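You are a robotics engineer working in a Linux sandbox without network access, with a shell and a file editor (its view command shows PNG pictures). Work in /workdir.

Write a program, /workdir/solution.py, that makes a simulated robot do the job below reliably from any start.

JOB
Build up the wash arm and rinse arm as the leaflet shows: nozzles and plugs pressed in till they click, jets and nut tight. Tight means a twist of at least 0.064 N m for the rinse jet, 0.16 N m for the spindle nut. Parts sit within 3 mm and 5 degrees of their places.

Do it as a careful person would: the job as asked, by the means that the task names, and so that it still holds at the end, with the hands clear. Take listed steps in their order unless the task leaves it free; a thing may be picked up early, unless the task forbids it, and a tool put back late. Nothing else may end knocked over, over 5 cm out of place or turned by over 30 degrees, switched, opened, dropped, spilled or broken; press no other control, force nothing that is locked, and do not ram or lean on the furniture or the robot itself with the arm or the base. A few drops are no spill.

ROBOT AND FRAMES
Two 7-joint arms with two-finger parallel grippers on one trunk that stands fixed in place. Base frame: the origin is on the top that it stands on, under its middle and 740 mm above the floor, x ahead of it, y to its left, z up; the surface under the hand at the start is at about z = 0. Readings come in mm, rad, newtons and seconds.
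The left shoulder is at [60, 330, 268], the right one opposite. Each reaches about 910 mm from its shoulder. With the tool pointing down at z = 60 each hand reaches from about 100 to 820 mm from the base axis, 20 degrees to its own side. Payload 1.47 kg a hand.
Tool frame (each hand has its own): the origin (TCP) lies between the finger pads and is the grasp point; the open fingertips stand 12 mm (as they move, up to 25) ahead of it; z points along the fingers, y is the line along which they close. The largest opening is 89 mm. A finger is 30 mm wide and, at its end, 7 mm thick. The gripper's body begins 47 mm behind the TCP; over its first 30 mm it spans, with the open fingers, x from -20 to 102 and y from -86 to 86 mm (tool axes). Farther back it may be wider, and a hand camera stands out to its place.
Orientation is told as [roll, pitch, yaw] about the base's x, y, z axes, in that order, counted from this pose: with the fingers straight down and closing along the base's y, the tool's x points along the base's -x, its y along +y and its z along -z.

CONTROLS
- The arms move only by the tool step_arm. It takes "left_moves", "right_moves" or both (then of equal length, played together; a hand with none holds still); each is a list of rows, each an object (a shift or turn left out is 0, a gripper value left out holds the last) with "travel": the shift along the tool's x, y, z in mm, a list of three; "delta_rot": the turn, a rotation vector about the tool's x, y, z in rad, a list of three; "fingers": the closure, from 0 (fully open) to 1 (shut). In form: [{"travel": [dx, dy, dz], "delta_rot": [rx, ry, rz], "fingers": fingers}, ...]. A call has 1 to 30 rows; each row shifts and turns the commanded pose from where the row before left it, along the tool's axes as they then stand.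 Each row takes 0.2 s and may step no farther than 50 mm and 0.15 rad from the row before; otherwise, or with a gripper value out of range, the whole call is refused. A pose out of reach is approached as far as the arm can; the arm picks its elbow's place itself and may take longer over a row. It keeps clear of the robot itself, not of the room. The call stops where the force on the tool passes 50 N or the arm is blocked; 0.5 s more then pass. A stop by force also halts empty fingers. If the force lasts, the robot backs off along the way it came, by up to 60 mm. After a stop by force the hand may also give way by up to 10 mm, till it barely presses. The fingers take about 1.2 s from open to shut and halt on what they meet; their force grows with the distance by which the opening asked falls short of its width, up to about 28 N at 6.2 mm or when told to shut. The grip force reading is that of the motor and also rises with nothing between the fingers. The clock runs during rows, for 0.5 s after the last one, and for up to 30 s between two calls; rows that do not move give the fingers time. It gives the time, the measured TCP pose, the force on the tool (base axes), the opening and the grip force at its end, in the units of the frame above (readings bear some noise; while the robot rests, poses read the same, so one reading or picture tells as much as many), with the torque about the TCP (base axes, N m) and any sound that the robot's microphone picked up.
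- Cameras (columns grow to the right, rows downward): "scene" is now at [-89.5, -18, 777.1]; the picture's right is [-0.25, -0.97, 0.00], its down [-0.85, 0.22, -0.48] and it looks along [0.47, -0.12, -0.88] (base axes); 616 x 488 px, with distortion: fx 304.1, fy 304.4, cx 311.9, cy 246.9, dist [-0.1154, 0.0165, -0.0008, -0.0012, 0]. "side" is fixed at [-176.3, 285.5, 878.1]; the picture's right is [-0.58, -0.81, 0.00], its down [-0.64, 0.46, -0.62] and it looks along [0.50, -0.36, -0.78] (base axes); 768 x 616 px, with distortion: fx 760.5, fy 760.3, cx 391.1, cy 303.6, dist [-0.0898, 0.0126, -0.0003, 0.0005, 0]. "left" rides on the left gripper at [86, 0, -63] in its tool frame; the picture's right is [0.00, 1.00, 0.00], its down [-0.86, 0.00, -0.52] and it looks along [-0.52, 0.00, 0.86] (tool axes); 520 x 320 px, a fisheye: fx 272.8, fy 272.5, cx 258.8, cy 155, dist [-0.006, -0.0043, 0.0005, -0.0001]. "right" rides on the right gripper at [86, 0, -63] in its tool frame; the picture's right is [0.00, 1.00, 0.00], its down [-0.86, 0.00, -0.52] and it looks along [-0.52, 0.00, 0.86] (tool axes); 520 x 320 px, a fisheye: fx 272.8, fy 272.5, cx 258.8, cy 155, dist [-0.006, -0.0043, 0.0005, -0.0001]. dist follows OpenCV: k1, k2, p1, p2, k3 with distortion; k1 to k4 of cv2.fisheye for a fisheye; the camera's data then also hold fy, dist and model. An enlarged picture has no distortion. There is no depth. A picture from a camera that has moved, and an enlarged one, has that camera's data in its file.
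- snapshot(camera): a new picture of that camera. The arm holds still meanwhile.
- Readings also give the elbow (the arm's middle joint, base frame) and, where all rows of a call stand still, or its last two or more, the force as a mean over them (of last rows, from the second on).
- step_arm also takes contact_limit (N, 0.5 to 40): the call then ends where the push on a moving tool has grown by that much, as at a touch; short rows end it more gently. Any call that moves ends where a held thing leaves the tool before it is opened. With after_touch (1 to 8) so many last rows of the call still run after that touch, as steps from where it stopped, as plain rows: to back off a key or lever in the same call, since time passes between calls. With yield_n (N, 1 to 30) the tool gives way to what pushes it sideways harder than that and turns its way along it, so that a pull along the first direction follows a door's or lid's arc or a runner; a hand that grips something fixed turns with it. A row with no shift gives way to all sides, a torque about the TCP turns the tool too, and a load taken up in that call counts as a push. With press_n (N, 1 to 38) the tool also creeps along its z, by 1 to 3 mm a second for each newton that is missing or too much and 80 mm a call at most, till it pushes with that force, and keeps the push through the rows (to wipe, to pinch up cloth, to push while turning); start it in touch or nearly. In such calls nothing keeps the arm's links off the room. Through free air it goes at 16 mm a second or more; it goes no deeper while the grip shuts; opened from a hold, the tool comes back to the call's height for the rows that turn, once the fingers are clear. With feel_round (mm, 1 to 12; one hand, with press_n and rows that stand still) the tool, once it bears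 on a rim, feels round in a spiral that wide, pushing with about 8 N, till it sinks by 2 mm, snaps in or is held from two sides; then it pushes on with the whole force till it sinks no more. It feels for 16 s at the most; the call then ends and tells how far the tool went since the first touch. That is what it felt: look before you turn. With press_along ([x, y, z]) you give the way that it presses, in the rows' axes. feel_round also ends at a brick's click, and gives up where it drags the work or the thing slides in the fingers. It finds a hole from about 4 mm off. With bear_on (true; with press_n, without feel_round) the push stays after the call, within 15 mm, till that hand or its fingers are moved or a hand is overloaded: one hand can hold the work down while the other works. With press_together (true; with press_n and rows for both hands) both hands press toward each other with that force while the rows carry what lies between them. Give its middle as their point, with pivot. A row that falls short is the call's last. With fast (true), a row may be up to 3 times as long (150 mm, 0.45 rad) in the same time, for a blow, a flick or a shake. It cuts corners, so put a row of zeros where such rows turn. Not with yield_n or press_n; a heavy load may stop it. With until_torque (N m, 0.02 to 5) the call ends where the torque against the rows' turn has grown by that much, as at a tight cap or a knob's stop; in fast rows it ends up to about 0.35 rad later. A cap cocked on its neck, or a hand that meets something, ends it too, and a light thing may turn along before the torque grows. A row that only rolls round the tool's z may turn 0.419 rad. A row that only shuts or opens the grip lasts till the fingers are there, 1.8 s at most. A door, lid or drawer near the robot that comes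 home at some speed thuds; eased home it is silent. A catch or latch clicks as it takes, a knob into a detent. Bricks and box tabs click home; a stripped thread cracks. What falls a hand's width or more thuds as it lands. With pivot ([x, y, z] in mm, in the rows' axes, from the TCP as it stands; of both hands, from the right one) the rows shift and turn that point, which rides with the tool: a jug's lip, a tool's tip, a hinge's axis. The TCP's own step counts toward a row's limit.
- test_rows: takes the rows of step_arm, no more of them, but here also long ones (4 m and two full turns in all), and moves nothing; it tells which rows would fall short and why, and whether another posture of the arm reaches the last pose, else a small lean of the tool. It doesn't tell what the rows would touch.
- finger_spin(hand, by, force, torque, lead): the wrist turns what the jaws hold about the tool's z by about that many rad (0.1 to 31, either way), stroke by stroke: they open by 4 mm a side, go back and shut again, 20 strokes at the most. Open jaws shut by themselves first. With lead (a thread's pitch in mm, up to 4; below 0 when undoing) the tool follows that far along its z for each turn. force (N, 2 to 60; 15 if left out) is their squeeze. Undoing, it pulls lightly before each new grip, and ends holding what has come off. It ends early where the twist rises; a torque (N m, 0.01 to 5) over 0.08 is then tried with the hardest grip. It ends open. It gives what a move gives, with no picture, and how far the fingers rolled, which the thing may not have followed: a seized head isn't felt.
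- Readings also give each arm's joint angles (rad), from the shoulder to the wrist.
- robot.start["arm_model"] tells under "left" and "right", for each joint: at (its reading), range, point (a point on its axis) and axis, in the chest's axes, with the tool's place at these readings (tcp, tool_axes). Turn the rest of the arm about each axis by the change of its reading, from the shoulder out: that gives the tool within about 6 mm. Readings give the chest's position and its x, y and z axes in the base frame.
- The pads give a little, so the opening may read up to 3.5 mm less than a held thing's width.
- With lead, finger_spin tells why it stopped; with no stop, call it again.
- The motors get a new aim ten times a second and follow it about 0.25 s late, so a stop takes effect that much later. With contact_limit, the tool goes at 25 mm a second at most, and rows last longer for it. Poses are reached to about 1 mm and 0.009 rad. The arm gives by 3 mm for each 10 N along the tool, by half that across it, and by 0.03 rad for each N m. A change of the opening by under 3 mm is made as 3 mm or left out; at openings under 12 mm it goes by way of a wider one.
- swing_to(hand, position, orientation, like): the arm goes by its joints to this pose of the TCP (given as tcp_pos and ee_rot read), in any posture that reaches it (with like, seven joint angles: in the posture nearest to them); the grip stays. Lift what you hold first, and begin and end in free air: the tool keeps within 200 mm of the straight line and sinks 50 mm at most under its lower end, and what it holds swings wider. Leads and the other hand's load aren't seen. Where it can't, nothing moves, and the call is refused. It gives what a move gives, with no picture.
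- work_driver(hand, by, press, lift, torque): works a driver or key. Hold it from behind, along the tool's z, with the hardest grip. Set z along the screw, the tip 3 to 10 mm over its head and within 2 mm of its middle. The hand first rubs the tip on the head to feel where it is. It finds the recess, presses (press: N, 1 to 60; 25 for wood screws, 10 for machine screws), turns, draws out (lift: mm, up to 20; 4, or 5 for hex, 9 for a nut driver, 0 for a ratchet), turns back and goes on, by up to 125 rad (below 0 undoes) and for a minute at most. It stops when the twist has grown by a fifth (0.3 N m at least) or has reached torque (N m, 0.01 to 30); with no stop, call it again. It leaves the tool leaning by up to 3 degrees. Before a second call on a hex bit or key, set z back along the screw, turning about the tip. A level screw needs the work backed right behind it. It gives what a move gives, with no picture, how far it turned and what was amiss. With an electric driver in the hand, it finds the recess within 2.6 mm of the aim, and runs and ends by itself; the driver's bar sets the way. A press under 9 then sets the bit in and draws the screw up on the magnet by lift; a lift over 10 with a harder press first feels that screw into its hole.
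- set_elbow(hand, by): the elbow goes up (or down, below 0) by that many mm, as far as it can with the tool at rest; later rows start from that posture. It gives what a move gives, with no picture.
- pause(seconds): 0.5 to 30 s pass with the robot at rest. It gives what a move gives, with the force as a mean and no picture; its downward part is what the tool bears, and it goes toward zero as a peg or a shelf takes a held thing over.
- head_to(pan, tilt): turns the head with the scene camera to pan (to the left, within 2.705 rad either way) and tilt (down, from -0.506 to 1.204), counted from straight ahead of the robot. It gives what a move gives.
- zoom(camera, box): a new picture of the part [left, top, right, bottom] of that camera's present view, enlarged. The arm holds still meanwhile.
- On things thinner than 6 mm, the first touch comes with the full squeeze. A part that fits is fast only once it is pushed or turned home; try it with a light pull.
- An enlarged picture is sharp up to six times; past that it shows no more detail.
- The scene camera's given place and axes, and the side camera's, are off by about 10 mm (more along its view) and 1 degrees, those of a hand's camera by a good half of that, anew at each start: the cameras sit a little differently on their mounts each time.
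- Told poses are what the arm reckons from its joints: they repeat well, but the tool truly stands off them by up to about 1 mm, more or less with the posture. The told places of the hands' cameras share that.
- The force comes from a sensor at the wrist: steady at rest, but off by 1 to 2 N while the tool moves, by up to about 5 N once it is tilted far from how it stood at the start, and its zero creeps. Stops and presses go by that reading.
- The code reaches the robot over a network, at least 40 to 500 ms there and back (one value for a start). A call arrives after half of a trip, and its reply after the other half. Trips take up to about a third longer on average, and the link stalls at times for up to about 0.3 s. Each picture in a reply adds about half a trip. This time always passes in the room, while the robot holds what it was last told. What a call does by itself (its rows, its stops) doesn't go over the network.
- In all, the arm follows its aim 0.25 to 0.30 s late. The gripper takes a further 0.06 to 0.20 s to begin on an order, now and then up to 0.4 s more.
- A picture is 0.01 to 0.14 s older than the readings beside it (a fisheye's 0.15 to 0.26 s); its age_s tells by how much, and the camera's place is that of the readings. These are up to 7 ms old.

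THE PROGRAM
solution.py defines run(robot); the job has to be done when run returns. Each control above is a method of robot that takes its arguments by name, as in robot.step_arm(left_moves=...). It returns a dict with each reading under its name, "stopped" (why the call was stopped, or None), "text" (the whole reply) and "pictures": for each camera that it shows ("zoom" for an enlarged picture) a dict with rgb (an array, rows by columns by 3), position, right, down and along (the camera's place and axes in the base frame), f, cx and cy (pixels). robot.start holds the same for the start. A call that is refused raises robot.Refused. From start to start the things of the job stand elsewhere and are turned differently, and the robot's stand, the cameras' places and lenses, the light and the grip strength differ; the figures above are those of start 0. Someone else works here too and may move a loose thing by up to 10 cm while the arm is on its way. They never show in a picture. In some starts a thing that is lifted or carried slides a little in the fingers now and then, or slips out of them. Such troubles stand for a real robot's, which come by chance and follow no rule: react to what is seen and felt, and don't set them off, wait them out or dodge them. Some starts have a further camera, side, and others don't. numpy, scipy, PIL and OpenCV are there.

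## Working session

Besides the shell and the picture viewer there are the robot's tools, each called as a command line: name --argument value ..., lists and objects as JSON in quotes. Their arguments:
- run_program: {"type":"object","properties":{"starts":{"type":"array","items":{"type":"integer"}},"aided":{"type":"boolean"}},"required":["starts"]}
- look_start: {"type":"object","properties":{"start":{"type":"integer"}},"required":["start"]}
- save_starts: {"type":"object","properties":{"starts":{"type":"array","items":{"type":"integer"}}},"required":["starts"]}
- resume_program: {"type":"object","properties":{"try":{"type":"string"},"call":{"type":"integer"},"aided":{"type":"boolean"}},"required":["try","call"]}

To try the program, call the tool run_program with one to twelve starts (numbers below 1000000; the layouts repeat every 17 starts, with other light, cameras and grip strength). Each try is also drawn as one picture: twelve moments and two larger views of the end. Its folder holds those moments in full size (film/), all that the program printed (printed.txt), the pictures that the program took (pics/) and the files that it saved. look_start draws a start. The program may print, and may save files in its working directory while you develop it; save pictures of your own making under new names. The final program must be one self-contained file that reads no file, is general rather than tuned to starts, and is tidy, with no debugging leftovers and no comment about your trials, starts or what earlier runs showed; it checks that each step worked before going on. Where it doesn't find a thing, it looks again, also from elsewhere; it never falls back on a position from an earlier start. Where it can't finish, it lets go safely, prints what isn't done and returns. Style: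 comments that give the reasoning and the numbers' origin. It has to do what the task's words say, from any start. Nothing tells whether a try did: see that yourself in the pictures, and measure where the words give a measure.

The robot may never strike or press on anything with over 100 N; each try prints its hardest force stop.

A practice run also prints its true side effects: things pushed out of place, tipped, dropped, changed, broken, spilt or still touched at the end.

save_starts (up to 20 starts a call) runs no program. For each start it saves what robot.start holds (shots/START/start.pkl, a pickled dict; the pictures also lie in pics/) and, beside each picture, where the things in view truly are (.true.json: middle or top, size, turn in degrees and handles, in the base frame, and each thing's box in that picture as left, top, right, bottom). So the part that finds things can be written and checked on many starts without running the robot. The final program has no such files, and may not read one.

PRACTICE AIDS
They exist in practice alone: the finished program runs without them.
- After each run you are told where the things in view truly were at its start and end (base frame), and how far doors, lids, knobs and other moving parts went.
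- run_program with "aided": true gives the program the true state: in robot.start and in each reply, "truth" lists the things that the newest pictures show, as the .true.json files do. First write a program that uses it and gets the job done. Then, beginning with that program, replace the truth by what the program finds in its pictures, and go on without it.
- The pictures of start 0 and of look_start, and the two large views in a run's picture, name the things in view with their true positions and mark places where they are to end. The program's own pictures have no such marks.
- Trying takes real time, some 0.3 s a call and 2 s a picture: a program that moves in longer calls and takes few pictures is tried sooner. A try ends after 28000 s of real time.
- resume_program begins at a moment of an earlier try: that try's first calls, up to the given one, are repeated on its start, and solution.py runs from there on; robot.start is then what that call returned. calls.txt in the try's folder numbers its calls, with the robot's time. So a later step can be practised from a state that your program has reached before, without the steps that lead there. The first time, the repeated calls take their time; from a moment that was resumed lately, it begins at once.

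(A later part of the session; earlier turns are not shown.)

```bash
cd /workdir; cat src/10_geometry.py src/30_bench.py src/35_parts.py
```

```text
from contextlib import suppress
from functools import lru_cache
from itertools import islice

import cv2
import numpy as np
from scipy import fft, ndimage
from scipy.optimize import least_squares
from scipy.spatial.transform import Rotation

HANDS = ("left", "right")
OTHER = {"left": "right", "right": "left"}
UP = np.array([0.0, 0.0, 1.0])
TOOL_DOWN = np.diag([-1.0, 1.0, -1.0])


class Trouble(Exception):
    """A step didn't work out; it may be tried again after a fresh look."""


class NoWay(Trouble):
    """No posture or path was found; nothing has moved."""


class Dropped(Trouble):
    """A part has left the fingers."""


# ---------------------------------------------------------------- geometry

def norm(v):
    return np.linalg.norm(v, axis=-1)


def unit(v):
    v = np.asarray(v, float)
    return v / np.maximum(norm(v), 1e-12)[..., None]


def level(v):
    return np.asarray(v) * [1.0, 1.0, 0.0]


def wrap(angle, period=2 * np.pi):
    return (angle + period / 2) % period - period / 2


def heading(v):
    return np.arctan2(v[1], v[0])


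def toward(angle):
    return np.array([np.cos(angle), np.sin(angle), 0.0])


def angle_between(a, b):
    return np.arccos(np.clip(unit(a) @ unit(b), -1, 1))


def turn(vector):
    return cv2.Rodrigues(np.array(vector, float))[0]


def turn_of(matrix):
    return Rotation.from_matrix(matrix).as_rotvec()


def shortest_turn(a, b):
    """The least rotation that takes direction a to direction b."""
    axis = np.cross(unit(a), unit(b))
    if norm(axis) < 1e-9:
        axis = np.cross(a, np.eye(3)[np.argmin(np.abs(a))])
    return turn(unit(axis) * angle_between(a, b))


def about_z(a):
    c, s = np.cos(a), np.sin(a)
    m = np.zeros(np.shape(a) + (3, 3))
    m[..., 0, 0], m[..., 0, 1], m[..., 1, 0], m[..., 1, 1], m[..., 2, 2] = c, -s, s, c, 1
    return m


def about_y(a):
    c, s = np.cos(a), np.sin(a)
    m = np.zeros(np.shape(a) + (3, 3))
    m[..., 0, 0], m[..., 0, 2], m[..., 2, 0], m[..., 2, 2], m[..., 1, 1] = c, s, -s, c, 1
    return m


def aim(yaw, pitch=0.0, roll=0.0):
    """Tool axes, from degrees. At 0 the fingers point down and the camera looks forward;
    a pitch above 0 swings the fingers forward and the camera down, one below 0 lifts the camera."""
    yaw, pitch, roll = np.radians([yaw, pitch, roll])
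    return about_z(yaw) @ about_y(-pitch) @ turn([roll, 0, 0]) @ TOOL_DOWN


class Pose:
    """A place p and axes R (as columns). Calling it takes points from its frame to the outer one."""

    def __init__(self, p, R=None):
        self.p = np.array(p, float)
        self.R = np.eye(3) if R is None else np.array(R, float)

    def __call__(self, points):
        return np.asarray(points, float) @ self.R.T + self.p

    def __mul__(self, other):
        return Pose(self(other.p), self.R @ other.R)

    def __add__(self, shift):
        return Pose(self.p + shift, self.R)

    def local(self, points):
        return (np.asarray(points, float) - self.p) @ self.R

    def inverse(self):
        return Pose(-self.R.T @ self.p, self.R.T)

    def turned(self, rotation, pivot):
        return Pose(pivot + rotation @ (self.p - pivot), rotation @ self.R)

    x = property(lambda self: self.R[:, 0])
    y = property(lambda self: self.R[:, 1])
    z = property(lambda self: self.R[:, 2])


class Solid:
    """A box, or a cylinder along z, between the corners low and high in the frame of a pose."""

    def __init__(self, low, high, pose=None, cylinder=False):
        low, high = np.array(low, float), np.array(high, float)
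        self.pose = (pose or Pose([0, 0, 0])) * Pose((low + high) / 2)
        self.half, self.cylinder = np.abs(high - low) / 2, cylinder

    def moved(self, pose):
        return Solid(-self.half, self.half, pose * self.pose, self.cylinder)

    def grown(self, margin):
        return Solid(-self.half - margin, self.half + margin, self.pose, self.cylinder)

    def distance(self, points):
        """Signed distance of points from the surface."""
        c = np.abs(self.pose.local(points))
        if self.cylinder:
            d = [np.hypot(c[..., 0], c[..., 1]) - self.half[0], c[..., 2] - self.half[2]]
        else:
            d = [c[..., i] - self.half[i] for i in range(3)]
        return np.sqrt(sum(np.maximum(e, 0) ** 2 for e in d)) + np.minimum(np.maximum.reduce(d), 0)

    def skin(self, spacing):
        """Points all over the surface."""
        grid = np.stack(np.meshgrid(*[np.linspace(-1, 1, 2 + int(2 * h / spacing)) for h in self.half]), -1).reshape(-1, 3)
        grid = grid[np.abs(grid).max(1) > 0.999]
        if self.cylinder:
            grid[:, :2] = unit(grid[:, :2]) * np.abs(grid[:, :2]).max(1, keepdims=True)
        return self.pose(grid * self.half)


BALL = unit(Solid([-1, -1, -1], [1, 1, 1]).skin(0.9))      # points all over a ball of radius 1


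def cylinder(radius, low, high, pose=None):
    return Solid([-radius, -radius, low], [radius, radius, high], pose, True)


def apart(points, solids, least):
    """Whether all points are at least so far from all solids."""
    points = points.reshape(-1, 3)
    low, high = points.min(0) - least, points.max(0) + least
    for solid in solids:
        reach = np.abs(solid.pose.R) @ solid.half
        if (solid.pose.p - reach < high).all() and (solid.pose.p + reach > low).all():
            near = points[points[:, 2] < solid.pose.p[2] + reach[2] + least]
            if solid.distance(near).min() < least:
                return False
    return True


# ---------------------------------------------------------------- the bench

MAT_TOP, RACK_TOP, SOCKET_FLOOR = 8.0, 20.0, 10.0       # a part in a rack's hole sits with its lower end at the last
CLUTTER_TOP = 44.0      # no loose part stands higher than this

# What is fixed, in the frame of the mat (origin on the table under its middle), measured in calibrated pictures.
MAT = Solid([-170, -340, 0], [170, 340, MAT_TOP])
RACKS = {"left": Solid([-80, 176, MAT_TOP], [70, 320, RACK_TOP]), "right": Solid([-80, -322, MAT_TOP], [15, -230, RACK_TOP])}
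RESTS = [Solid([x - 31, y - 5, MAT_TOP], [x + 31, y + 5, 16]) for x, y in ((-130, 20), (-130, -180), (122, 218), (122, -18))]
TABLE = Solid([-900, -1500, -100], [900, 900, 0])
SURROUNDINGS = [
    Solid([-1500, 600, -100], [900, 900, 2000]),                                    # the wall on the left
    Solid([420, -1500, -100], [900, 900, 2000]),                                    # the wall ahead
    Solid([0, -225, -5], [200, 225, 315], Pose([188, 0, 0], about_y(0.52))),        # the leaflet on its stand
    Solid([-400, -1500, 0], [300, -630, 400])]                                      # the next work place
# The head's mast between the arms, in the base frame: the plate that sticks out ahead, the foot, the pole and the head.
MAST = [Solid([-160, -28, 106], [81, 28, 124]), cylinder(52, 0, 106), Solid([-220, -50, 0], [25, 50, 760]),
        Solid([-260, -110, 700], [-20, 110, 950])]


# ---------------------------------------------------------------- the parts

def ramp(value, low, high):
    return np.clip((value - low) / (high - low), 0, 1)


def ratio(rgb, a, b):
    """The log ratio of two channels: it hardly changes between light and shade. The 8 calms the grain in the dark."""
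    return np.log((rgb[..., a] + 8) / (rgb[..., b] + 8))


# How like a colour each pixel is, from 0 to 1, in pictures balanced so that the racks' white is 200.
def bluish(rgb):        # the mat
    return ramp(ratio(rgb, 2, 0), 0.25, 0.6)


def not_bluish(rgb):
    return 1 - bluish(rgb)


def blue(rgb):          # blue over green is 0.4 for the mat and 0.7 for a nozzle
    return ramp(ratio(rgb, 2, 1), 0.47, 0.62)


def red(rgb):           # red over green is 0.2 to 0.4 for yellow and brass, 0.7 for orange and 1.3 for red; less in glare
    return ramp(ratio(rgb, 0, 1), 0.25, 0.55) * ramp(ratio(rgb, 1, 2), 0.6, 0.35)


def orange(rgb):
    return ramp(ratio(rgb, 0, 1), 0.3, 0.55) * ramp(ratio(rgb, 1, 2), 0.15, 0.4)


def golden(rgb):        # brass turns olive where it mirrors the mat
    return ramp(np.abs(ratio(rgb, 0, 1) - 0.1), 0.52, 0.4) * ramp(ratio(rgb, 1, 2), 0.1, 0.45) * ramp(ratio(rgb, 0, 2), -0.1, 0.2)


def green(rgb):
    return ramp(ratio(rgb, 1, 0), 0.25, 0.55) * ramp(ratio(rgb, 1, 2), 0.0, 0.2)


def black(rgb):
    return ramp(rgb.max(-1), 85, 45) * ramp(np.abs(ratio(rgb, 2, 0)), 0.55, 0.3)


def white(rgb):
    return ramp(rgb.min(-1), 110, 150)


def lathe(profile, at=(0, 0, 0), count=36):
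    """Points on a body of revolution, from pairs of radius and height."""
    angles = np.linspace(0, 2 * np.pi, count, endpoint=False)
    return np.concatenate([np.c_[r * np.cos(angles), r * np.sin(angles), np.full(count, h)] for r, h in profile]) + at


def slab(quarter, *heights):
    """Points on a prism, from a quarter of its outline."""
    return np.array([[i * x, j * y, h] for x, y in quarter for i in (1, -1) for j in (1, -1) for h in heights], float)


def end_face(body, side):
    return body[side * body[:, 2] > (side * body[:, 2]).max() - 0.1]


class Feature:
    """Edges to look for: the outline of convex bodies, less what lies behind `front`. `signal` tells the colour
    inside it. With `facing` (+1 or -1) it is a face that shows only from that end of the part."""

    def __init__(self, bodies, signal=None, spacing=1.0, facing=0, front=()):
        self.bodies, self.signal, self.spacing, self.facing, self.front = list(bodies), signal, spacing, facing, list(front)


class Kind:
    """One kind of part. Its frame has z up along its axis when it is fitted, and the origin in the middle of the
    band that the fingers take it by. Heights are given from its lower end. `bodies` are convex, the main one first."""

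    def __init__(self, name, count, colour, band, width, bodies, bore=0.0):
        self.name, self.count, self.colour, self.width, self.bore = name, count, colour, width, bore
        self.middle, self.band = np.mean(band), (band[1] - band[0]) / 2
        self.bodies = [(body if isinstance(body, np.ndarray) else lathe(body)) - UP * self.middle for body in bodies]
        self.points = np.concatenate(self.bodies)
        self.top, self.radius = self.points[:, 2].max(), norm(self.points).max()
        self.solids = [cylinder(norm(b[:, :2]).max(), b[:, 2].min(), b[:, 2].max()) for b in self.bodies]
        self.balls = np.array([[0, 0, 0, self.radius]])
        # How far along z the middle of its outline lies.
        self.bulk = np.average([s.pose.p[2] for s in self.solids], weights=[s.half[0] * s.half[2] for s in self.solids])
        self.bands = [(0.0, self.band, width)]      # where it can be gripped: the middle along z, half the length, the width
        self.features = [Feature(self.bodies, colour)]
        for side in (1, -1):
            ends = [(side * body[:, 2]).max() for body in self.bodies]
            beyond = [body for body, end in zip(self.bodies, ends) if end > ends[0]]
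            self.features += [Feature([end_face(self.bodies[0], side)], facing=side, front=beyond)]
            self.features += [Feature([end_face(body, side)], facing=side) for body in beyond]
            if bore:
                self.features += [Feature([lathe([(bore / 2, side * (max(ends) - 0.8))])], facing=side)]


class Bar(Kind):
    """A spray arm: a bar along x with holes, and a hub. Its polished sides mirror what is round them, so only the
    edges of its top faces are looked for."""

    def __init__(self, name, quarter, bar, hub, bore, holes):
        super().__init__(name, 1, None, (0, hub[1]), hub[0], [slab(quarter, *bar), [(hub[0] / 2, 0), (hub[0] / 2, hub[1])]], bore)
        self.face, self.half_widths = bar[1] - self.middle, np.array(quarter, float)
        self.rims = {side * x: lathe([(size / 2, self.face)], [side * x, 0, 0]) for x, size in holes for side in (1, -1)}
        self.solids[0] = Solid(self.bodies[0].min(0), self.bodies[0].max(0))
        self.balls = np.array([[x, 0, 0, hub[0] / 2] for x in np.linspace(-0.92, 0.92, 15) * quarter[-1][0]])
        self.features = [Feature([end_face(self.bodies[0], 1)], spacing=4, front=self.bodies[1:]),
                         Feature(self.rims.values(), spacing=1.5), Feature([end_face(self.bodies[1], 1)], spacing=2),
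                         Feature([lathe([(bore / 2, self.top - 0.8)])], spacing=1.5)]


def washer(name, colour, outer, bore, height):
    return Kind(name, 1, colour, (0, height), outer, [[(outer / 2, 0), (outer / 2, height)]], bore)


# All sizes in mm, measured in enlarged pictures of calibrated cameras and by gripping.
SEAL = washer("seal ring", green, 54, 35, 8)
THRUST = washer("thrust washer", white, 46, 13, 8)
SPACER = washer("spacer sleeve", golden, 28, 13, 16)
TOP_WASHER = washer("top washer", orange, 32, 13, 8)
BUSH = Kind("bearing bush", 1, black, (22, 31), 38, [[(19, 22.3), (19, 30.7)], [(9, 0), (10, 1), (10, 22.3)]], 13)
NOZZLE = Kind("wash nozzle", 6, blue, (10, 21.5), 20.8, [[(10.4, 10), (10.4, 21.5), (6, 26)], [(3.6, 0), (5.1, 1.5), (5.1, 10)]])
PLUG = Kind("end plug", 2, red, (10.5, 25), 25, [[(12.1, 10.5), (12.1, 24.6), (10.7, 26)], [(5.5, 0), (7, 1.5), (7, 10.5)]])
JET = Kind("rinse jet", 4, golden, (8.5, 19.5), 21,
           [[(10.4, 8.5), (10.4, 19), (9, 20.5)], [(3, 0), (4, 2.5), (4, 8.5)], [(4.8, 20.5), (4, 25)]])
NUT = Kind("spindle nut", 1, black, (12.5, 25), 35.7, [[(17.8, 12.5), (17.8, 25)], [(11.5, 0), (11.5, 12.5)]])
for stemmed in (BUSH, NOZZLE, PLUG, JET, NUT):      # the second body is the stem
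    stemmed.bands.append((stemmed.solids[1].pose.p[2], stemmed.solids[1].half[2] - 1, 2 * stemmed.solids[1].half[0]))
LOBES = [(12.1, 7), (17.4, 1.9)]        # the nut's knob is a star: three bars with pointed ends and a chamfered top
STAR = [np.r_[slab(LOBES, -6, 5.6), slab(0.95 * np.array(LOBES), 6.4)] @ about_z(k * np.pi / 3) for k in range(3)]
NUT.features = [Feature(STAR, black)] + [Feature([end_face(b, side) for b in STAR], facing=side) for side in (1, -1)]
WASH_ARM = Bar("wash arm", [(0, 24), (185, 17.6), (192, 15), (197.5, 9), (199.5, 0)], (0, 20), (58, 26), 21,
               [(60, 11), (100, 11), (140, 11), (180, 14.6)])
RINSE_ARM = Bar("rinse arm", [(0, 11.2), (145.5, 9.6), (150.5, 8), (153.5, 4.5), (154.5, 0)], (3, 15), (42, 18), 13,
                [(70, 9), (135, 9)])
ARMS = (WASH_ARM, RINSE_ARM)
SMALL_KINDS = (SEAL, THRUST, SPACER, TOP_WASHER, BUSH, NOZZLE, PLUG, JET, NUT)

# The manifold's origin is on the table under its axis, so its heights are those of the base frame.
MANIFOLD = Kind("manifold", 1, None, (0, 0), 140, [
    [(69.4, 8), (69.4, 19.3)], [(34.4, 28.8), (30, 39)], [(16.5, 39), (16.5, 46), (15, 47.5)], [(6, 48), (6, 132.4)],
    [(4, 132.4), (4, 145.5), (3.2, 146.4)]])
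MANIFOLD.solids += [cylinder(62.5, 19, 25), cylinder(48, 19, 29)]       # the bolts' heads, and the foot's slope
MANIFOLD.features = [Feature([lathe([(69.4, 19.3)], count=90)], spacing=3, front=MANIFOLD.bodies[1:]),
                     Feature([lathe([(5.4, 24.1)], 57 * toward(np.pi / 4 + k * np.pi / 2)) for k in range(4)], spacing=2,
                             front=MANIFOLD.bodies[1:]),
                     Feature([lathe([(30, 39.2)], count=60)], spacing=2, front=MANIFOLD.bodies[2:]),
                     Feature(MANIFOLD.bodies[3:], spacing=1.5)]


class Part:
    """A part where it was last seen or put. `close` tells that a hand's camera has measured it there."""

    def __init__(self, kind, pose, share=1.0, close=False):
        self.kind, self.pose, self.share, self.close = kind, pose, share, close
        self.carried = []       # the parts that are fitted to it

    def move(self, pose):
        for part in self.carried:
            part.move(pose * self.pose.inverse() * part.pose)
        self.pose = pose

    def heights(self):
        z = self.pose(self.kind.points)[:, 2]
        return z.min(), z.max()

    def bounds(self):
        """Solids that surely hold the part. From the head alone, it isn't sure which way a turned part lies."""
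        if self.close or self.kind in ARMS or len(self.kind.bodies) == 1:
            return [solid.grown(1 if self.close else 4) for solid in self.solids()]
        low, high = self.heights()
        return [cylinder(self.kind.radius + 3, low - 4, high + 5, Pose(level(self.pose.p)))]

    def bodies(self):
        return [self.pose(body) for body in self.kind.bodies]

    def solids(self):
        return [solid.moved(self.pose) for solid in self.kind.solids]

    def tilt(self):
        return np.degrees(angle_between(self.pose.z, UP))

    def __repr__(self):  #DEV
        return f"{self.kind.name.split()[-1] if self.kind in (NOZZLE, PLUG, JET, NUT, BUSH) else self.kind.name.split()[0]}{np.round(self.pose.p, 1)} t{self.tilt():.0f} a{np.degrees(heading(self.pose.z if self.tilt() > 30 and self.tilt() < 150 else self.pose.x)):.0f} s{self.share:.2f}{'' if self.close else '?'}"  #DEV
```

```bash
cd /workdir; cat src/40_motion.py src/20_arm.py
```

```text
# ---------------------------------------------------------------- planning moves

NO_BALLS = np.zeros((0, 4))
FIRST_MOVING, FIRST_ELBOW, FIRST_WRIST, FIRST_TOOL = 4, 11, 20, len(ARM_BALLS)     # places in the list of an arm's balls
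JOINT_WEIGHT = np.array([1.0, 1.2, 0.8, 1.0, 0.6, 0.6, 0.3])
EASY_POSTURE = np.array([0.3, -0.1, 0.0, 2.0, 0.0, 1.3, 0.0])       # elbow up, hand down in front
# The hand high up ahead of its own shoulder. The first of these hides least from the head, the last needs least room.
PARKING = np.array([[q, -0.25, 0.05 - q, 1.75, 0.0, 1.55, 0.0] for q in (0.55, 0.3, 0.1, -0.1, -0.3)])


class Space:
    """The room that one arm has while the other stands still.

    The whole arm keeps clear of the `room` and the `work`, and stays above all loose parts. Near the parts (`close`)
    the hand itself is left out of that, as its true shape is checked against them."""

    def __init__(self, hand, tool_balls, room, work, other_balls):
        self.hand, self.tool_balls, self.room, self.work = hand, tool_balls, room, work
        self.other, self.other_radii = other_balls

    def margins(self, centres, radii):
        """How far each ball is from the nearest thing, less the margin that it is given."""
        least = centres[..., 2] - CLUTTER_TOP - 6
        for solid in self.room + self.work:
            least = np.minimum(least, solid.distance(centres) - 14)
        return least - radii

    def clearance(self, q, close=False):
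        centres, radii = arm_balls(self.hand, q, self.tool_balls)
        moving = slice(FIRST_MOVING, FIRST_TOOL if close else None)
        c, r = centres[..., moving, :], radii[moving]
        least = np.minimum(self.margins(c, r).min(-1), self.between(c, r, self.other, self.other_radii) - 15)
        for solid in self.room:     # the arm picks its elbow's place itself, so elbow and forearm get more room
            least = np.minimum(least, (solid.distance(centres[..., FIRST_ELBOW:FIRST_WRIST + 4, :])
                                       - radii[FIRST_ELBOW:FIRST_WRIST + 4]).min(-1) - 25)
        if close:       # the hand may come near the other hand, but not near the other arm
            least = np.minimum(least, self.between(centres[..., FIRST_TOOL:, :], radii[FIRST_TOOL:],
                                                   self.other[:FIRST_TOOL], self.other_radii[:FIRST_TOOL]) - 12)
        own = self.between(centres[..., FIRST_WRIST:, :], radii[FIRST_WRIST:], centres[..., :FIRST_ELBOW, :], radii[:FIRST_ELBOW])
        folded = self.between(centres[..., FIRST_TOOL:, :], radii[FIRST_TOOL:],
                              centres[..., FIRST_ELBOW:FIRST_WRIST + 1, :], radii[FIRST_ELBOW:FIRST_WRIST + 1])
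        return np.minimum(least, np.minimum(own, folded) - 10)

    @staticmethod
    def between(a, a_radii, b, b_radii):
        squares = (a * a).sum(-1)[..., :, None] + (b * b).sum(-1)[..., None, :] - 2 * a @ np.swapaxes(b, -1, -2)
        return (np.sqrt(np.maximum(squares, 0)) - a_radii[:, None] - b_radii).min((-1, -2))

    def above(self, pose):
        """The pose, raised till the tool is in free air."""
        rises = np.arange(40, 230, 10)
        free = self.margins(pose(self.tool_balls[:, :3]) + rises[:, None, None] * UP, self.tool_balls[:, 3]).min(-1) > 4
        return pose + rises[free.argmax() if free.any() else -1] * UP

    def costs(self, q, near):
        """How poor postures are: far from `near`, awkward, cramped, near a joint's end or near a singularity."""
        room = self.clearance(q, close=True)
        agility = np.linalg.svd(jacobian(self.hand, q), compute_uv=False)[..., -1]
        return (0.3 * norm((q - near) * JOINT_WEIGHT) + 0.6 * norm(((q - EASY_POSTURE) * JOINT_WEIGHT)[..., :6])
                + np.where(room > -3, np.maximum(25 - room, 0) / 15, np.inf)
                + 4 * np.maximum(0.45 - joint_room(q), 0) + 25 * np.maximum(0.09 - agility, 0))

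    def line(self, q, poses, close=True):
        """The posture after straight moves through the poses, or None where the arm can't make them."""
        floor = min(-5.0 if close else 0.0, float(self.clearance(q, close)) - 0.5)
        for pose in poses:
            path = follow(self.hand, q, pose)
            if path is None or self.clearance(path, close).min() < floor:
                return None
            q = path[-1]
        return q

    def entry(self, poses, near):
        """A posture in free air at poses[0] from which straight moves lead through the rest, and its cost."""
        q = postures(self.hand, poses[-1])
        q = q[(np.abs(q[:, 0]) < 2.6) & (np.abs(q[:, 2]) < 2.4) & (q[:, 3] > 0.55)]
        costs, tried = self.costs(q, near) if len(q) else [], []
        for i in np.argsort(costs):
            if costs[i] == np.inf or len(tried) == 5:
                break
            if all(np.abs(q[i] - other).max() > 0.2 for other in tried):
                start = self.line(q[i], poses[-2::-1])
                if start is not None and self.clearance(start) > 2.5:
                    return start, costs[i]
                tried.append(q[i])
        return None, np.inf

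    def free(self, a, b, floor):
        steps = 2 + int(np.abs((b - a) * JOINT_WEIGHT).sum() / 0.035)
        return self.clearance(np.linspace(a, b, steps)).min() >= floor

    def path(self, start, goal, rng):
        """Postures to swing through, each leg straight in the joints (two trees grown at random till they meet)."""
        floor = min(0.0, float(self.clearance(start)) - 2)
        if self.free(start, goal, floor):
            return [goal]
        trees = [([start], [-1]), ([goal], [-1])]
        for count in range(1500):
            grown, met = trees[count % 2], trees[1 - count % 2]
            spread = 0.25 + min(count, 300) / 300
            wish = np.clip(start + rng.random() * (goal - start) + rng.normal(size=7) * spread, JOINT_LOW + 0.15, JOINT_HIGH - 0.15)
            i = int(norm((np.array(grown[0]) - wish) * JOINT_WEIGHT).argmin())
            step = wish - grown[0][i]
            new = grown[0][i] + step * min(1, rng.uniform(0.15, 0.8) / norm(step * JOINT_WEIGHT))
            if self.clearance(new) < max(floor, -3) or not self.free(grown[0][i], new, floor):
                continue
            grown[0].append(new)
            grown[1].append(i)
            j = int(norm((np.array(met[0]) - new) * JOINT_WEIGHT).argmin())
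            if self.free(new, met[0][j], floor):
                legs = self.branch(grown, len(grown[0]) - 1)[::-1] + self.branch(met, j)
                return self.shortened(legs[::-1] if count % 2 else legs, floor)
        return None

    @staticmethod
    def branch(tree, i):
        nodes = []
        while i >= 0:
            nodes.append(tree[0][i])
            i = tree[1][i]
        return nodes

    def shortened(self, legs, floor):
        kept, i = [], 0
        while i < len(legs) - 1:
            i = next(j for j in range(len(legs) - 1, i, -1) if j == i + 1 or self.free(legs[i], legs[j], floor))
            kept.append(legs[i])
        return kept


# ---------------------------------------------------------------- the robot

STILL = {"travel": [0, 0, 0]}
ROLL_STEP = 0.25    # rad a row


def rows_between(start, goal, step):
    """The rows of a straight move, each of at most `step` mm, and turning in proportion."""
    twist = turn_of(start.R.T @ goal.R)
    count = 1 + int(max(norm(goal.p - start.p), 320 * norm(twist)) / step)
    return [{"travel": (turn(twist * k / count).T @ start.local(goal.p) / count).tolist(), "delta_rot": (twist / count).tolist()}
            for k in range(count)]


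class Rig:
    """The robot's controls in the base frame, with every move checked against the room first."""

    def __init__(self, robot):
        self.robot, self.state = robot, robot.start
        self.room, self.work = list(MAST), []               # what the arms keep clear of: the fixed and the built
        self.load = {hand: NO_BALLS for hand in HANDS}      # balls round what a hand carries, in its tool frame
        self.axes = {hand: self.pose(hand).R for hand in HANDS}     # as commanded; the measured ones lag by up to 0.01 rad
        self.rng = np.random.default_rng(0)
        self.heard = ""

    def call(self, control, **arguments):
        """A stop at a force or twist that was asked for is an outcome; any other stop is trouble."""
        reply = getattr(self.robot, control)(**arguments)
        if "left_tcp_pos" in reply:
            self.state = reply
        for hand in HANDS:
            for row in arguments.get(hand + "_moves", ()):
                self.axes[hand] = self.axes[hand] @ turn(row.get("delta_rot", [0, 0, 0]))
            if reply.get("stopped") or arguments.get("hand") == hand:
                self.axes[hand] = self.pose(hand).R
        self.heard += "".join(line for line in reply["text"].splitlines() if line.startswith("heard"))
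        stopped = reply.get("stopped") or ""
        if "left the tool" in stopped:
            raise Dropped(stopped)
        if stopped and "as was asked" not in stopped and not {"torque", "lead", "until_torque", "feel_round"} & set(arguments):
            raise Trouble(stopped)
        return reply

    def pose(self, hand):
        return Pose(self.state[hand + "_tcp_pos"], Rotation.from_euler("xyz", self.state[hand + "_ee_rot"]).as_matrix() @ TOOL_DOWN)

    def joints(self, hand):
        return np.array(self.state[hand + "_joint angles"], float)

    def opening(self, hand):
        return self.state[hand + "_gripper_width"]

    def force(self, hand):
        return np.array(self.state.get(hand + "_mean force", self.state[hand + "_contact_force"]), float)

    def tool_balls(self, hand):
        return np.concatenate([hand_balls(self.opening(hand)), self.load[hand]])

    def space(self, hand, tool_balls=None, alone=False):
        """With `alone`, the other arm is taken to be parked."""
        other = OTHER[hand]
        balls = arm_balls(other, self.parking(other) if alone else self.joints(other), self.tool_balls(other))
        return Space(hand, self.tool_balls(hand) if tool_balls is None else tool_balls, self.room, self.work, balls)

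    def play(self, hand, rows, **options):
        """Gives whether the rows ended at a touch."""
        return any(self.call("step_arm", **{hand + "_moves": rows[first:first + 30]}, **options)["stopped"]
                   for first in range(0, len(rows), 30))

    def rows(self, hand, poses, step):
        """The rows of straight moves through some poses."""
        lag = Pose([0, 0, 0], self.pose(hand).R.T @ self.axes[hand])
        way = [pose * lag for pose in (self.pose(hand), *poses)]
        return [row for a, b in zip(way, way[1:]) for row in rows_between(a, b, step)]

    def move(self, hand, poses, step, **options):
        if self.space(hand).line(self.joints(hand), poses) is None:
            raise NoWay(f"the {hand} arm has no room for a straight move")
        return self.play(hand, self.rows(hand, poses, step), **options)

    def shift(self, hand, by, step=45.0, **options):
        return self.play(hand, self.rows(hand, [self.pose(hand) + by], step), **options)

    def nudge(self, changes):
        """For each hand, changes the force on the tool by a first vector and shifts it by a second. A pushed arm also
        gives sideways and tilts, which jams a peg, so that is made up for. A rest follows, so that the forces read true."""
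        moves = {}
        for hand, (force, shift) in changes.items():
            J, axes = jacobian(hand, self.joints(hand)), self.axes[hand]
            give = J / JOINT_SPRINGS @ J[:3].T @ force
            travel = axes.T @ (shift - 1000 * give[:3]) - TOOL_GIVE @ axes.T @ force
            moves[hand + "_moves"] = [{"travel": (travel / 2).tolist(), "delta_rot": (-axes.T @ give[3:] / 2).tolist()}] * 2 + [STILL] * 2
        self.call("step_arm", **moves)

    def roll_room(self, hand, angle):
        """The rows that roll the tool about its own axis by an angle, or by as much of it as the arm has room for."""
        space, q, tool, rows = self.space(hand), self.joints(hand), self.pose(hand), []
        step = float(np.copysign(ROLL_STEP, angle))
        while len(rows) < angle / step:
            q = space.line(q, [tool * Pose([0, 0, 0], about_z((len(rows) + 1) * step))])
            if q is None:
                break
            rows.append({"delta_rot": [0, 0, step]})
        return rows

    def settle(self, hand, goal):
        """Along each of the base's axes the tool sticks, and then slips by a millimetre or 0.009 rad. The readings
        show where that leaves it, so it is nudged along those axes where another such step brings it nearer."""
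        for _ in range(4):
            now = self.pose(hand)
            shift, twist = goal.p - now.p, turn_of(goal.R @ now.R.T)
            shift, twist = shift * (np.abs(shift) > [0.6, 0.6, 0.8]), twist * (np.abs(twist) > 0.008)
            if not shift.any() and not twist.any():
                break
            self.play(hand, self.rows(hand, [Pose(now.p + shift, turn(twist) @ now.R)], 12) + [STILL])

    def feel(self, hand, way, length, wary=(), step=4.0, limit=3.0):
        """Goes along a direction till the tool touches something, and gives whether it did. Within 3 mm of the
        distances `wary` it creeps by 1 mm a row, as a stop takes effect a quarter of a second late."""
        steps = []
        while sum(steps) < length - 0.01:
            gone = sum(steps)
            steps.append(min(max(min([at - 3 - gone for at in wary if gone < at + 3] + [step]), 1), length - gone))
        way = self.axes[hand].T @ way
        return self.play(hand, [{"travel": (way * step).tolist()} for step in steps], contact_limit=limit)

    def rest(self, hand, rows=2, **options):
        return self.play(hand, [STILL] * rows, **options)

    def fingers(self, hand, opening):
        if abs(opening - self.opening(hand)) > 1:
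            self.play(hand, [{"fingers": float(np.clip(1 - opening / FULL_OPENING, 0, 1))}])

    def swing(self, hand, goal):
        """Goes through free air to a posture."""
        for _ in range(3):
            legs = self.space(hand).path(self.joints(hand), goal, self.rng)
            if legs is None:
                break
            try:
                for leg in legs:
                    self.swing_leg(hand, leg)
                return
            except self.robot.Refused:
                continue
        raise NoWay(f"the {hand} arm finds no path")

    def swing_leg(self, hand, goal, longest=0.7):
        """swing_to takes a short leg straight in the joints, as it was checked; on a long one it may pick a way of
        its own or refuse. So legs are cut up, and more finely where one is refused."""
        start = self.joints(hand)
        count = int(np.ceil(np.abs((goal - start) * [1, 1, 1, 1, 1, 1, 0.5]).max() / longest - 0.01))
        for q in np.linspace(start, goal, count + 1)[1:]:
            pose = tool_pose(hand, q)
            try:
                self.call("swing_to", hand=hand, position=pose.p.tolist(), like=q.tolist(),
                          orientation=Rotation.from_matrix(pose.R @ TOOL_DOWN).as_euler("xyz").tolist())
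            except self.robot.Refused:
                if longest < 0.2:
                    raise
                return self.swing_leg(hand, goal, longest / 2)

    def go(self, hand, *poses, step=45.0):
        """Goes through free air to the first pose, in a posture from which straight moves lead through the others.
        It goes straight, or up, across and down, where that is safe and leaves the arm about as well placed as a swing would."""
        space, now = self.space(hand), self.joints(hand)
        start, cost = space.entry(poses, now)
        ends = [self.pose(hand), poses[0]]
        top = max(pose.p[2] for pose in ends)
        for way in [ends[1:]] + [[*(pose + UP * (z - pose.p[2]) for pose in ends), ends[1]] for z in (top, top + 90)]:
            first = space.line(now, way, close=False)
            last = None if first is None else space.line(first, poses[1:])
            if last is not None and space.costs(last, now) < cost + 0.6:
                self.play(hand, self.rows(hand, way, step))
                return
        if start is None:
            raise NoWay(f"the {hand} arm has no posture for this")
        self.swing(hand, start)

    def rise(self, hand):
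        """Goes straight up into free air, or as far toward it as the arm can."""
        space, now = self.space(hand), self.pose(hand)
        if space.margins(now(space.tool_balls[:, :3]), space.tool_balls[:, 3]).min() < 0:
            for height in np.arange(space.above(now).p[2] - now.p[2], 0, -8):
                if space.line(self.joints(hand), [now + height * UP]) is not None:
                    self.shift(hand, height * UP, 25)
                    return

    def parking(self, hand):
        postures = PARKING + np.eye(7)[6] * np.clip(self.joints(hand)[6], -2.5, 2.5)
        space = Space(hand, self.tool_balls(hand), self.room, self.work, (SHOULDER[OTHER[hand]][None], np.zeros(1)))
        return postures[np.minimum(space.clearance(postures), 1).argmax()]

    def park(self, hand):
        """Takes an arm out of the other's way and out of the head's view."""
        if np.abs(self.joints(hand) - self.parking(hand)).max() > 0.1:
            self.swing(hand, self.parking(hand))

# ---------------------------------------------------------------- the arms' build

# Offsets from joint to joint, and on to the TCP, with all joints at 0: start["arm_model"] folded back
# to that posture. The joints turn about z and y by turns; the left arm mirrors the right one.
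SHOULDER = {"left": np.array([60.0, 330.0, 268.0]), "right": np.array([60.0, -330.0, 268.0])}
MIRROR = {"left": -1.0, "right": 1.0}
LINK = np.array([[0, 0, 0], [0, 0, 293], [52.5, 0, 0], [-77.5, 0, 342.5], [0, 0, 0], [-76, 0, 97], [0, 0, 149.8]])
JOINT_LOW = np.array([-3.054, -2.024, -3.054, -0.052, -3.054, -1.658, -3.054])
JOINT_HIGH = np.array([3.054, 2.059, 3.054, 3.159, 3.054, 3.106, 3.054])
JOINT_SPRINGS = np.array([2400.0, 1240, 530, 730, 430, 660, 1600])      # N m/rad, from how the joints' readings give under a push
TOOL_GIVE = np.diag([0.15, 0.15, 0.3])                                  # mm/N in the tool's axes, on top of the joints' give
HALF_TURN = np.diag([-1.0, -1.0, 1.0])

# Balls that cover the links as the head camera shows them: link, centre from that link's joint, radius.
ARM_BALLS = np.array([
    [0, 0, 0, -240, 62], [0, 0, 0, -180, 55], [0, 0, 0, -120, 52], [0, 0, 0, -60, 52], [0, 0, -35, 0, 54],
    [0, 0, 20, 0, 52], [1, 0, 85, 0, 52], [1, 0, 95, 60, 46], [1, 0, 80, 120, 48], [1, 0, 15, 135, 50],
    [1, 0, 0, 190, 48], [2, 0, 0, -55, 48], [2, 35, 5, -15, 54], [2, 52, -30, 0, 48], [3, 0, -80, 0, 56],
    [3, -40, -82, 40, 48], [3, -75, -65, 80, 46], [3, -77, -5, 80, 48], [3, -77, 0, 135, 46], [3, -77, 0, 185, 46],
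    [4, 0, -5, -115, 46], [4, 0, -55, -85, 36], [4, 0, -65, -40, 34], [4, 0, -55, 0, 42], [5, 0, 0, 0, 46],
    [5, -40, 0, 0, 46], [5, -76, 0, -20, 46], [5, -76, 0, 25, 44], [5, -76, 0, 70, 42]])

FULL_OPENING = 88.7
FINGER_HALF = 15.0      # half a finger's width
CAMERA_AT = np.array([86.0, 0.0, -63.0])
CAMERA_AXES = np.array([[0, -0.856, -0.517], [1, 0, 0], [0, -0.517, 0.856]])


def tip_depth(opening):
    """How far the fingertips stand ahead of the TCP, measured by touching the table."""
    return float(np.interp(opening, [30, 40, 55, 70, 80, 88.7], [25.0, 24.2, 22.1, 19.0, 15.9, 12.2]))


def finger_solids(opening):
    """Pad, back plate and knuckle of each finger in the tool frame, as the other hand's camera shows them."""
    tip, y = tip_depth(opening), opening / 2
    return [Solid([-wide, side * (y + inner), tip - back], [wide, side * (y + outer), tip - front])
            for side in (1, -1)
            for wide, inner, outer, front, back in ((FINGER_HALF, 0, 7, 0, 42), (11, 7, 12, 5, 42), (15, 0, 26, 40, 75),
                                                    (8, 26, 43, 48, 100))]


# The gripper's body, the box on its back, the camera and its bracket.
BODY_SOLIDS = [Solid([-22, -50, -80], [30, 50, -47]), Solid([-30, -50, -115], [34, 50, -80]), cylinder(44, -160, -115),
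               Solid([-58, -22, -122], [-30, 22, -79]), Solid([72, -15, -100], [111, 15, -63]),
               Solid([30, -8, -128], [84, 8, -86])]


@lru_cache
def hand_skin(opening):
    """Points all over the hand. All but the fingers' ends are given 3 mm more: they are less well known,
    and swing farther when the tool leans a little."""
    fingers = finger_solids(opening)
    return np.concatenate([s.skin(4) if i % 4 < 2 else s.grown(3).skin(7) for i, s in enumerate(fingers)]
                          + [s.grown(3).skin(9) for s in BODY_SOLIDS])


def hand_balls(opening):
    """A coarse cover of the hand (x, y, z, radius in the tool frame) for moves through free air."""
    tip, y = tip_depth(opening), opening / 2
    balls = [[0, 0, -125, 48], [-42, 0, -100, 30], [92, 0, -81, 27], [55, 0, -107, 22]]
    for side in (1, -1):
        balls += [[3, side * 20, -75, 40], [0, side * (y + 4), tip - 12, 20], [0, side * (y + 10), tip - 42, 24],
                  [0, side * (y + 26), tip - 72, 28]]
    return np.array(balls, float)


def chain(hand, q):
    """The axes of the seven links, and the places of the seven joints and the TCP, for postures q[..., 7]."""
    q = np.asarray(q, float)
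    axes, places = [], [np.broadcast_to(SHOULDER[hand], q.shape[:-1] + (3,))]
    for i in range(7):
        step = about_y(q[..., i]) if i % 2 else about_z(MIRROR[hand] * q[..., i])
        axes.append(axes[-1] @ step if i else step)
        places.append(places[-1] + axes[-1] @ LINK[i])
    return np.stack(axes, -3), np.stack(places, -2)


def tool_pose(hand, q):
    axes, places = chain(hand, q)
    return Pose(places[7], axes[6] @ HALF_TURN)


def jacobian(hand, q):
    axes, places = chain(hand, q)
    a = np.stack([axes[..., i, :, 1] if i % 2 else MIRROR[hand] * axes[..., i, :, 2] for i in range(7)], -2)
    shift = np.cross(a, places[..., 7:, :] - places[..., :7, :]) / 1000
    return np.swapaxes(np.concatenate([shift, a], -1), -1, -2)


def joint_room(q):
    return np.minimum(q - JOINT_LOW, JOINT_HIGH - q).min(-1)


def postures(hand, pose, count=120):
    """The postures that reach a tool pose. With the last joint stepped through its range the wrist's place
    is known; its distance from the shoulder gives the elbow's angle, and the other joints follow."""
    m = MIRROR[hand]
    q7 = np.linspace(JOINT_LOW[6], JOINT_HIGH[6], count)
    R6 = pose.R @ HALF_TURN @ about_z(-m * q7)
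    wrist = pose.p - R6 @ (LINK[5] + LINK[6]) - SHOULDER[hand]
    upper, fore = LINK[1] + LINK[2], LINK[3]
    a, b = norm(upper), norm(fore)
    found = []
    with np.errstate(invalid="ignore", divide="ignore"):
        q4 = (np.arctan2(upper[0], upper[2]) - np.arctan2(fore[0], fore[2])
              + np.arccos((norm(wrist) ** 2 - a * a - b * b) / (2 * a * b)))
        e = about_y(-q4) @ upper + fore
        g = np.einsum("nji,nj->ni", R6, wrist)
        first = np.arcsin(-g[:, 1] / e[:, 0])
        for q5 in (first, wrap(np.pi - first)):
            q6 = wrap(np.arctan2(e[:, 0] * np.cos(q5), e[:, 2]) - np.arctan2(g[:, 0], g[:, 2]))
            R3 = R6 @ about_y(-q6) @ about_z(-q5) @ about_y(-q4)
            for s in (1, -1):
                q1 = np.arctan2(s * R3[:, 1, 2], s * R3[:, 0, 2])
                q3 = np.arctan2(s * R3[:, 2, 1], -s * R3[:, 2, 0])
                q2 = s * np.arccos(R3[:, 2, 2].clip(-1, 1))
                found.append(np.stack([m * q1, q2, m * q3, q4, m * q5, q6, q7], 1))
        q = np.concatenate(found)
        return q[joint_room(q) > 0.12]


def follow(hand, q, goal):
    """The postures that step_arm goes through on a straight move: it takes the least joint motion.
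    None where the move would run into a joint's end or out of reach."""
    start = tool_pose(hand, q)
    shift, twist = goal.p - start.p, turn_of(goal.R @ start.R.T)
    steps = 1 + int(max(norm(shift) / 15, norm(twist) / 0.06))
    path = [np.array(q, float)]
    for share in np.r_[np.arange(1, steps + 1) / steps, 1]:
        now, J = tool_pose(hand, path[-1]), jacobian(hand, path[-1])
        error = np.r_[(start.p + share * shift - now.p) / 1000, turn_of(turn(share * twist) @ start.R @ now.R.T)]
        path.append(path[-1] + J.T @ np.linalg.solve(J @ J.T + 1e-5 * np.eye(6), error))
    path = np.array(path)
    smooth = np.abs(np.diff(path, axis=0)).max() < 0.25 and norm(tool_pose(hand, path[-1]).p - goal.p) < 1
    return path if smooth and joint_room(path).min() > min(0.06, joint_room(path[0]) - 0.005) else None


def arm_balls(hand, q, tool_balls):
    """Centres [..., n, 3] and radii [n] of the balls that cover an arm and what is fixed to its tool."""
    axes, places = chain(hand, q)
    link = ARM_BALLS[:, 0]
    arm = places[..., link, :] + (axes[..., link, :, :] @ (ARM_BALLS[:, 1:4] * [1, MIRROR[hand], 1])[..., None])[..., 0]
    tool = places[..., 7:, :] + tool_balls[:, :3] @ np.swapaxes(axes[..., 6, :, :] @ HALF_TURN, -1, -2)
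    return np.concatenate([arm, tool], -2), np.r_[ARM_BALLS[:, 4], tool_balls[:, 3]]
```

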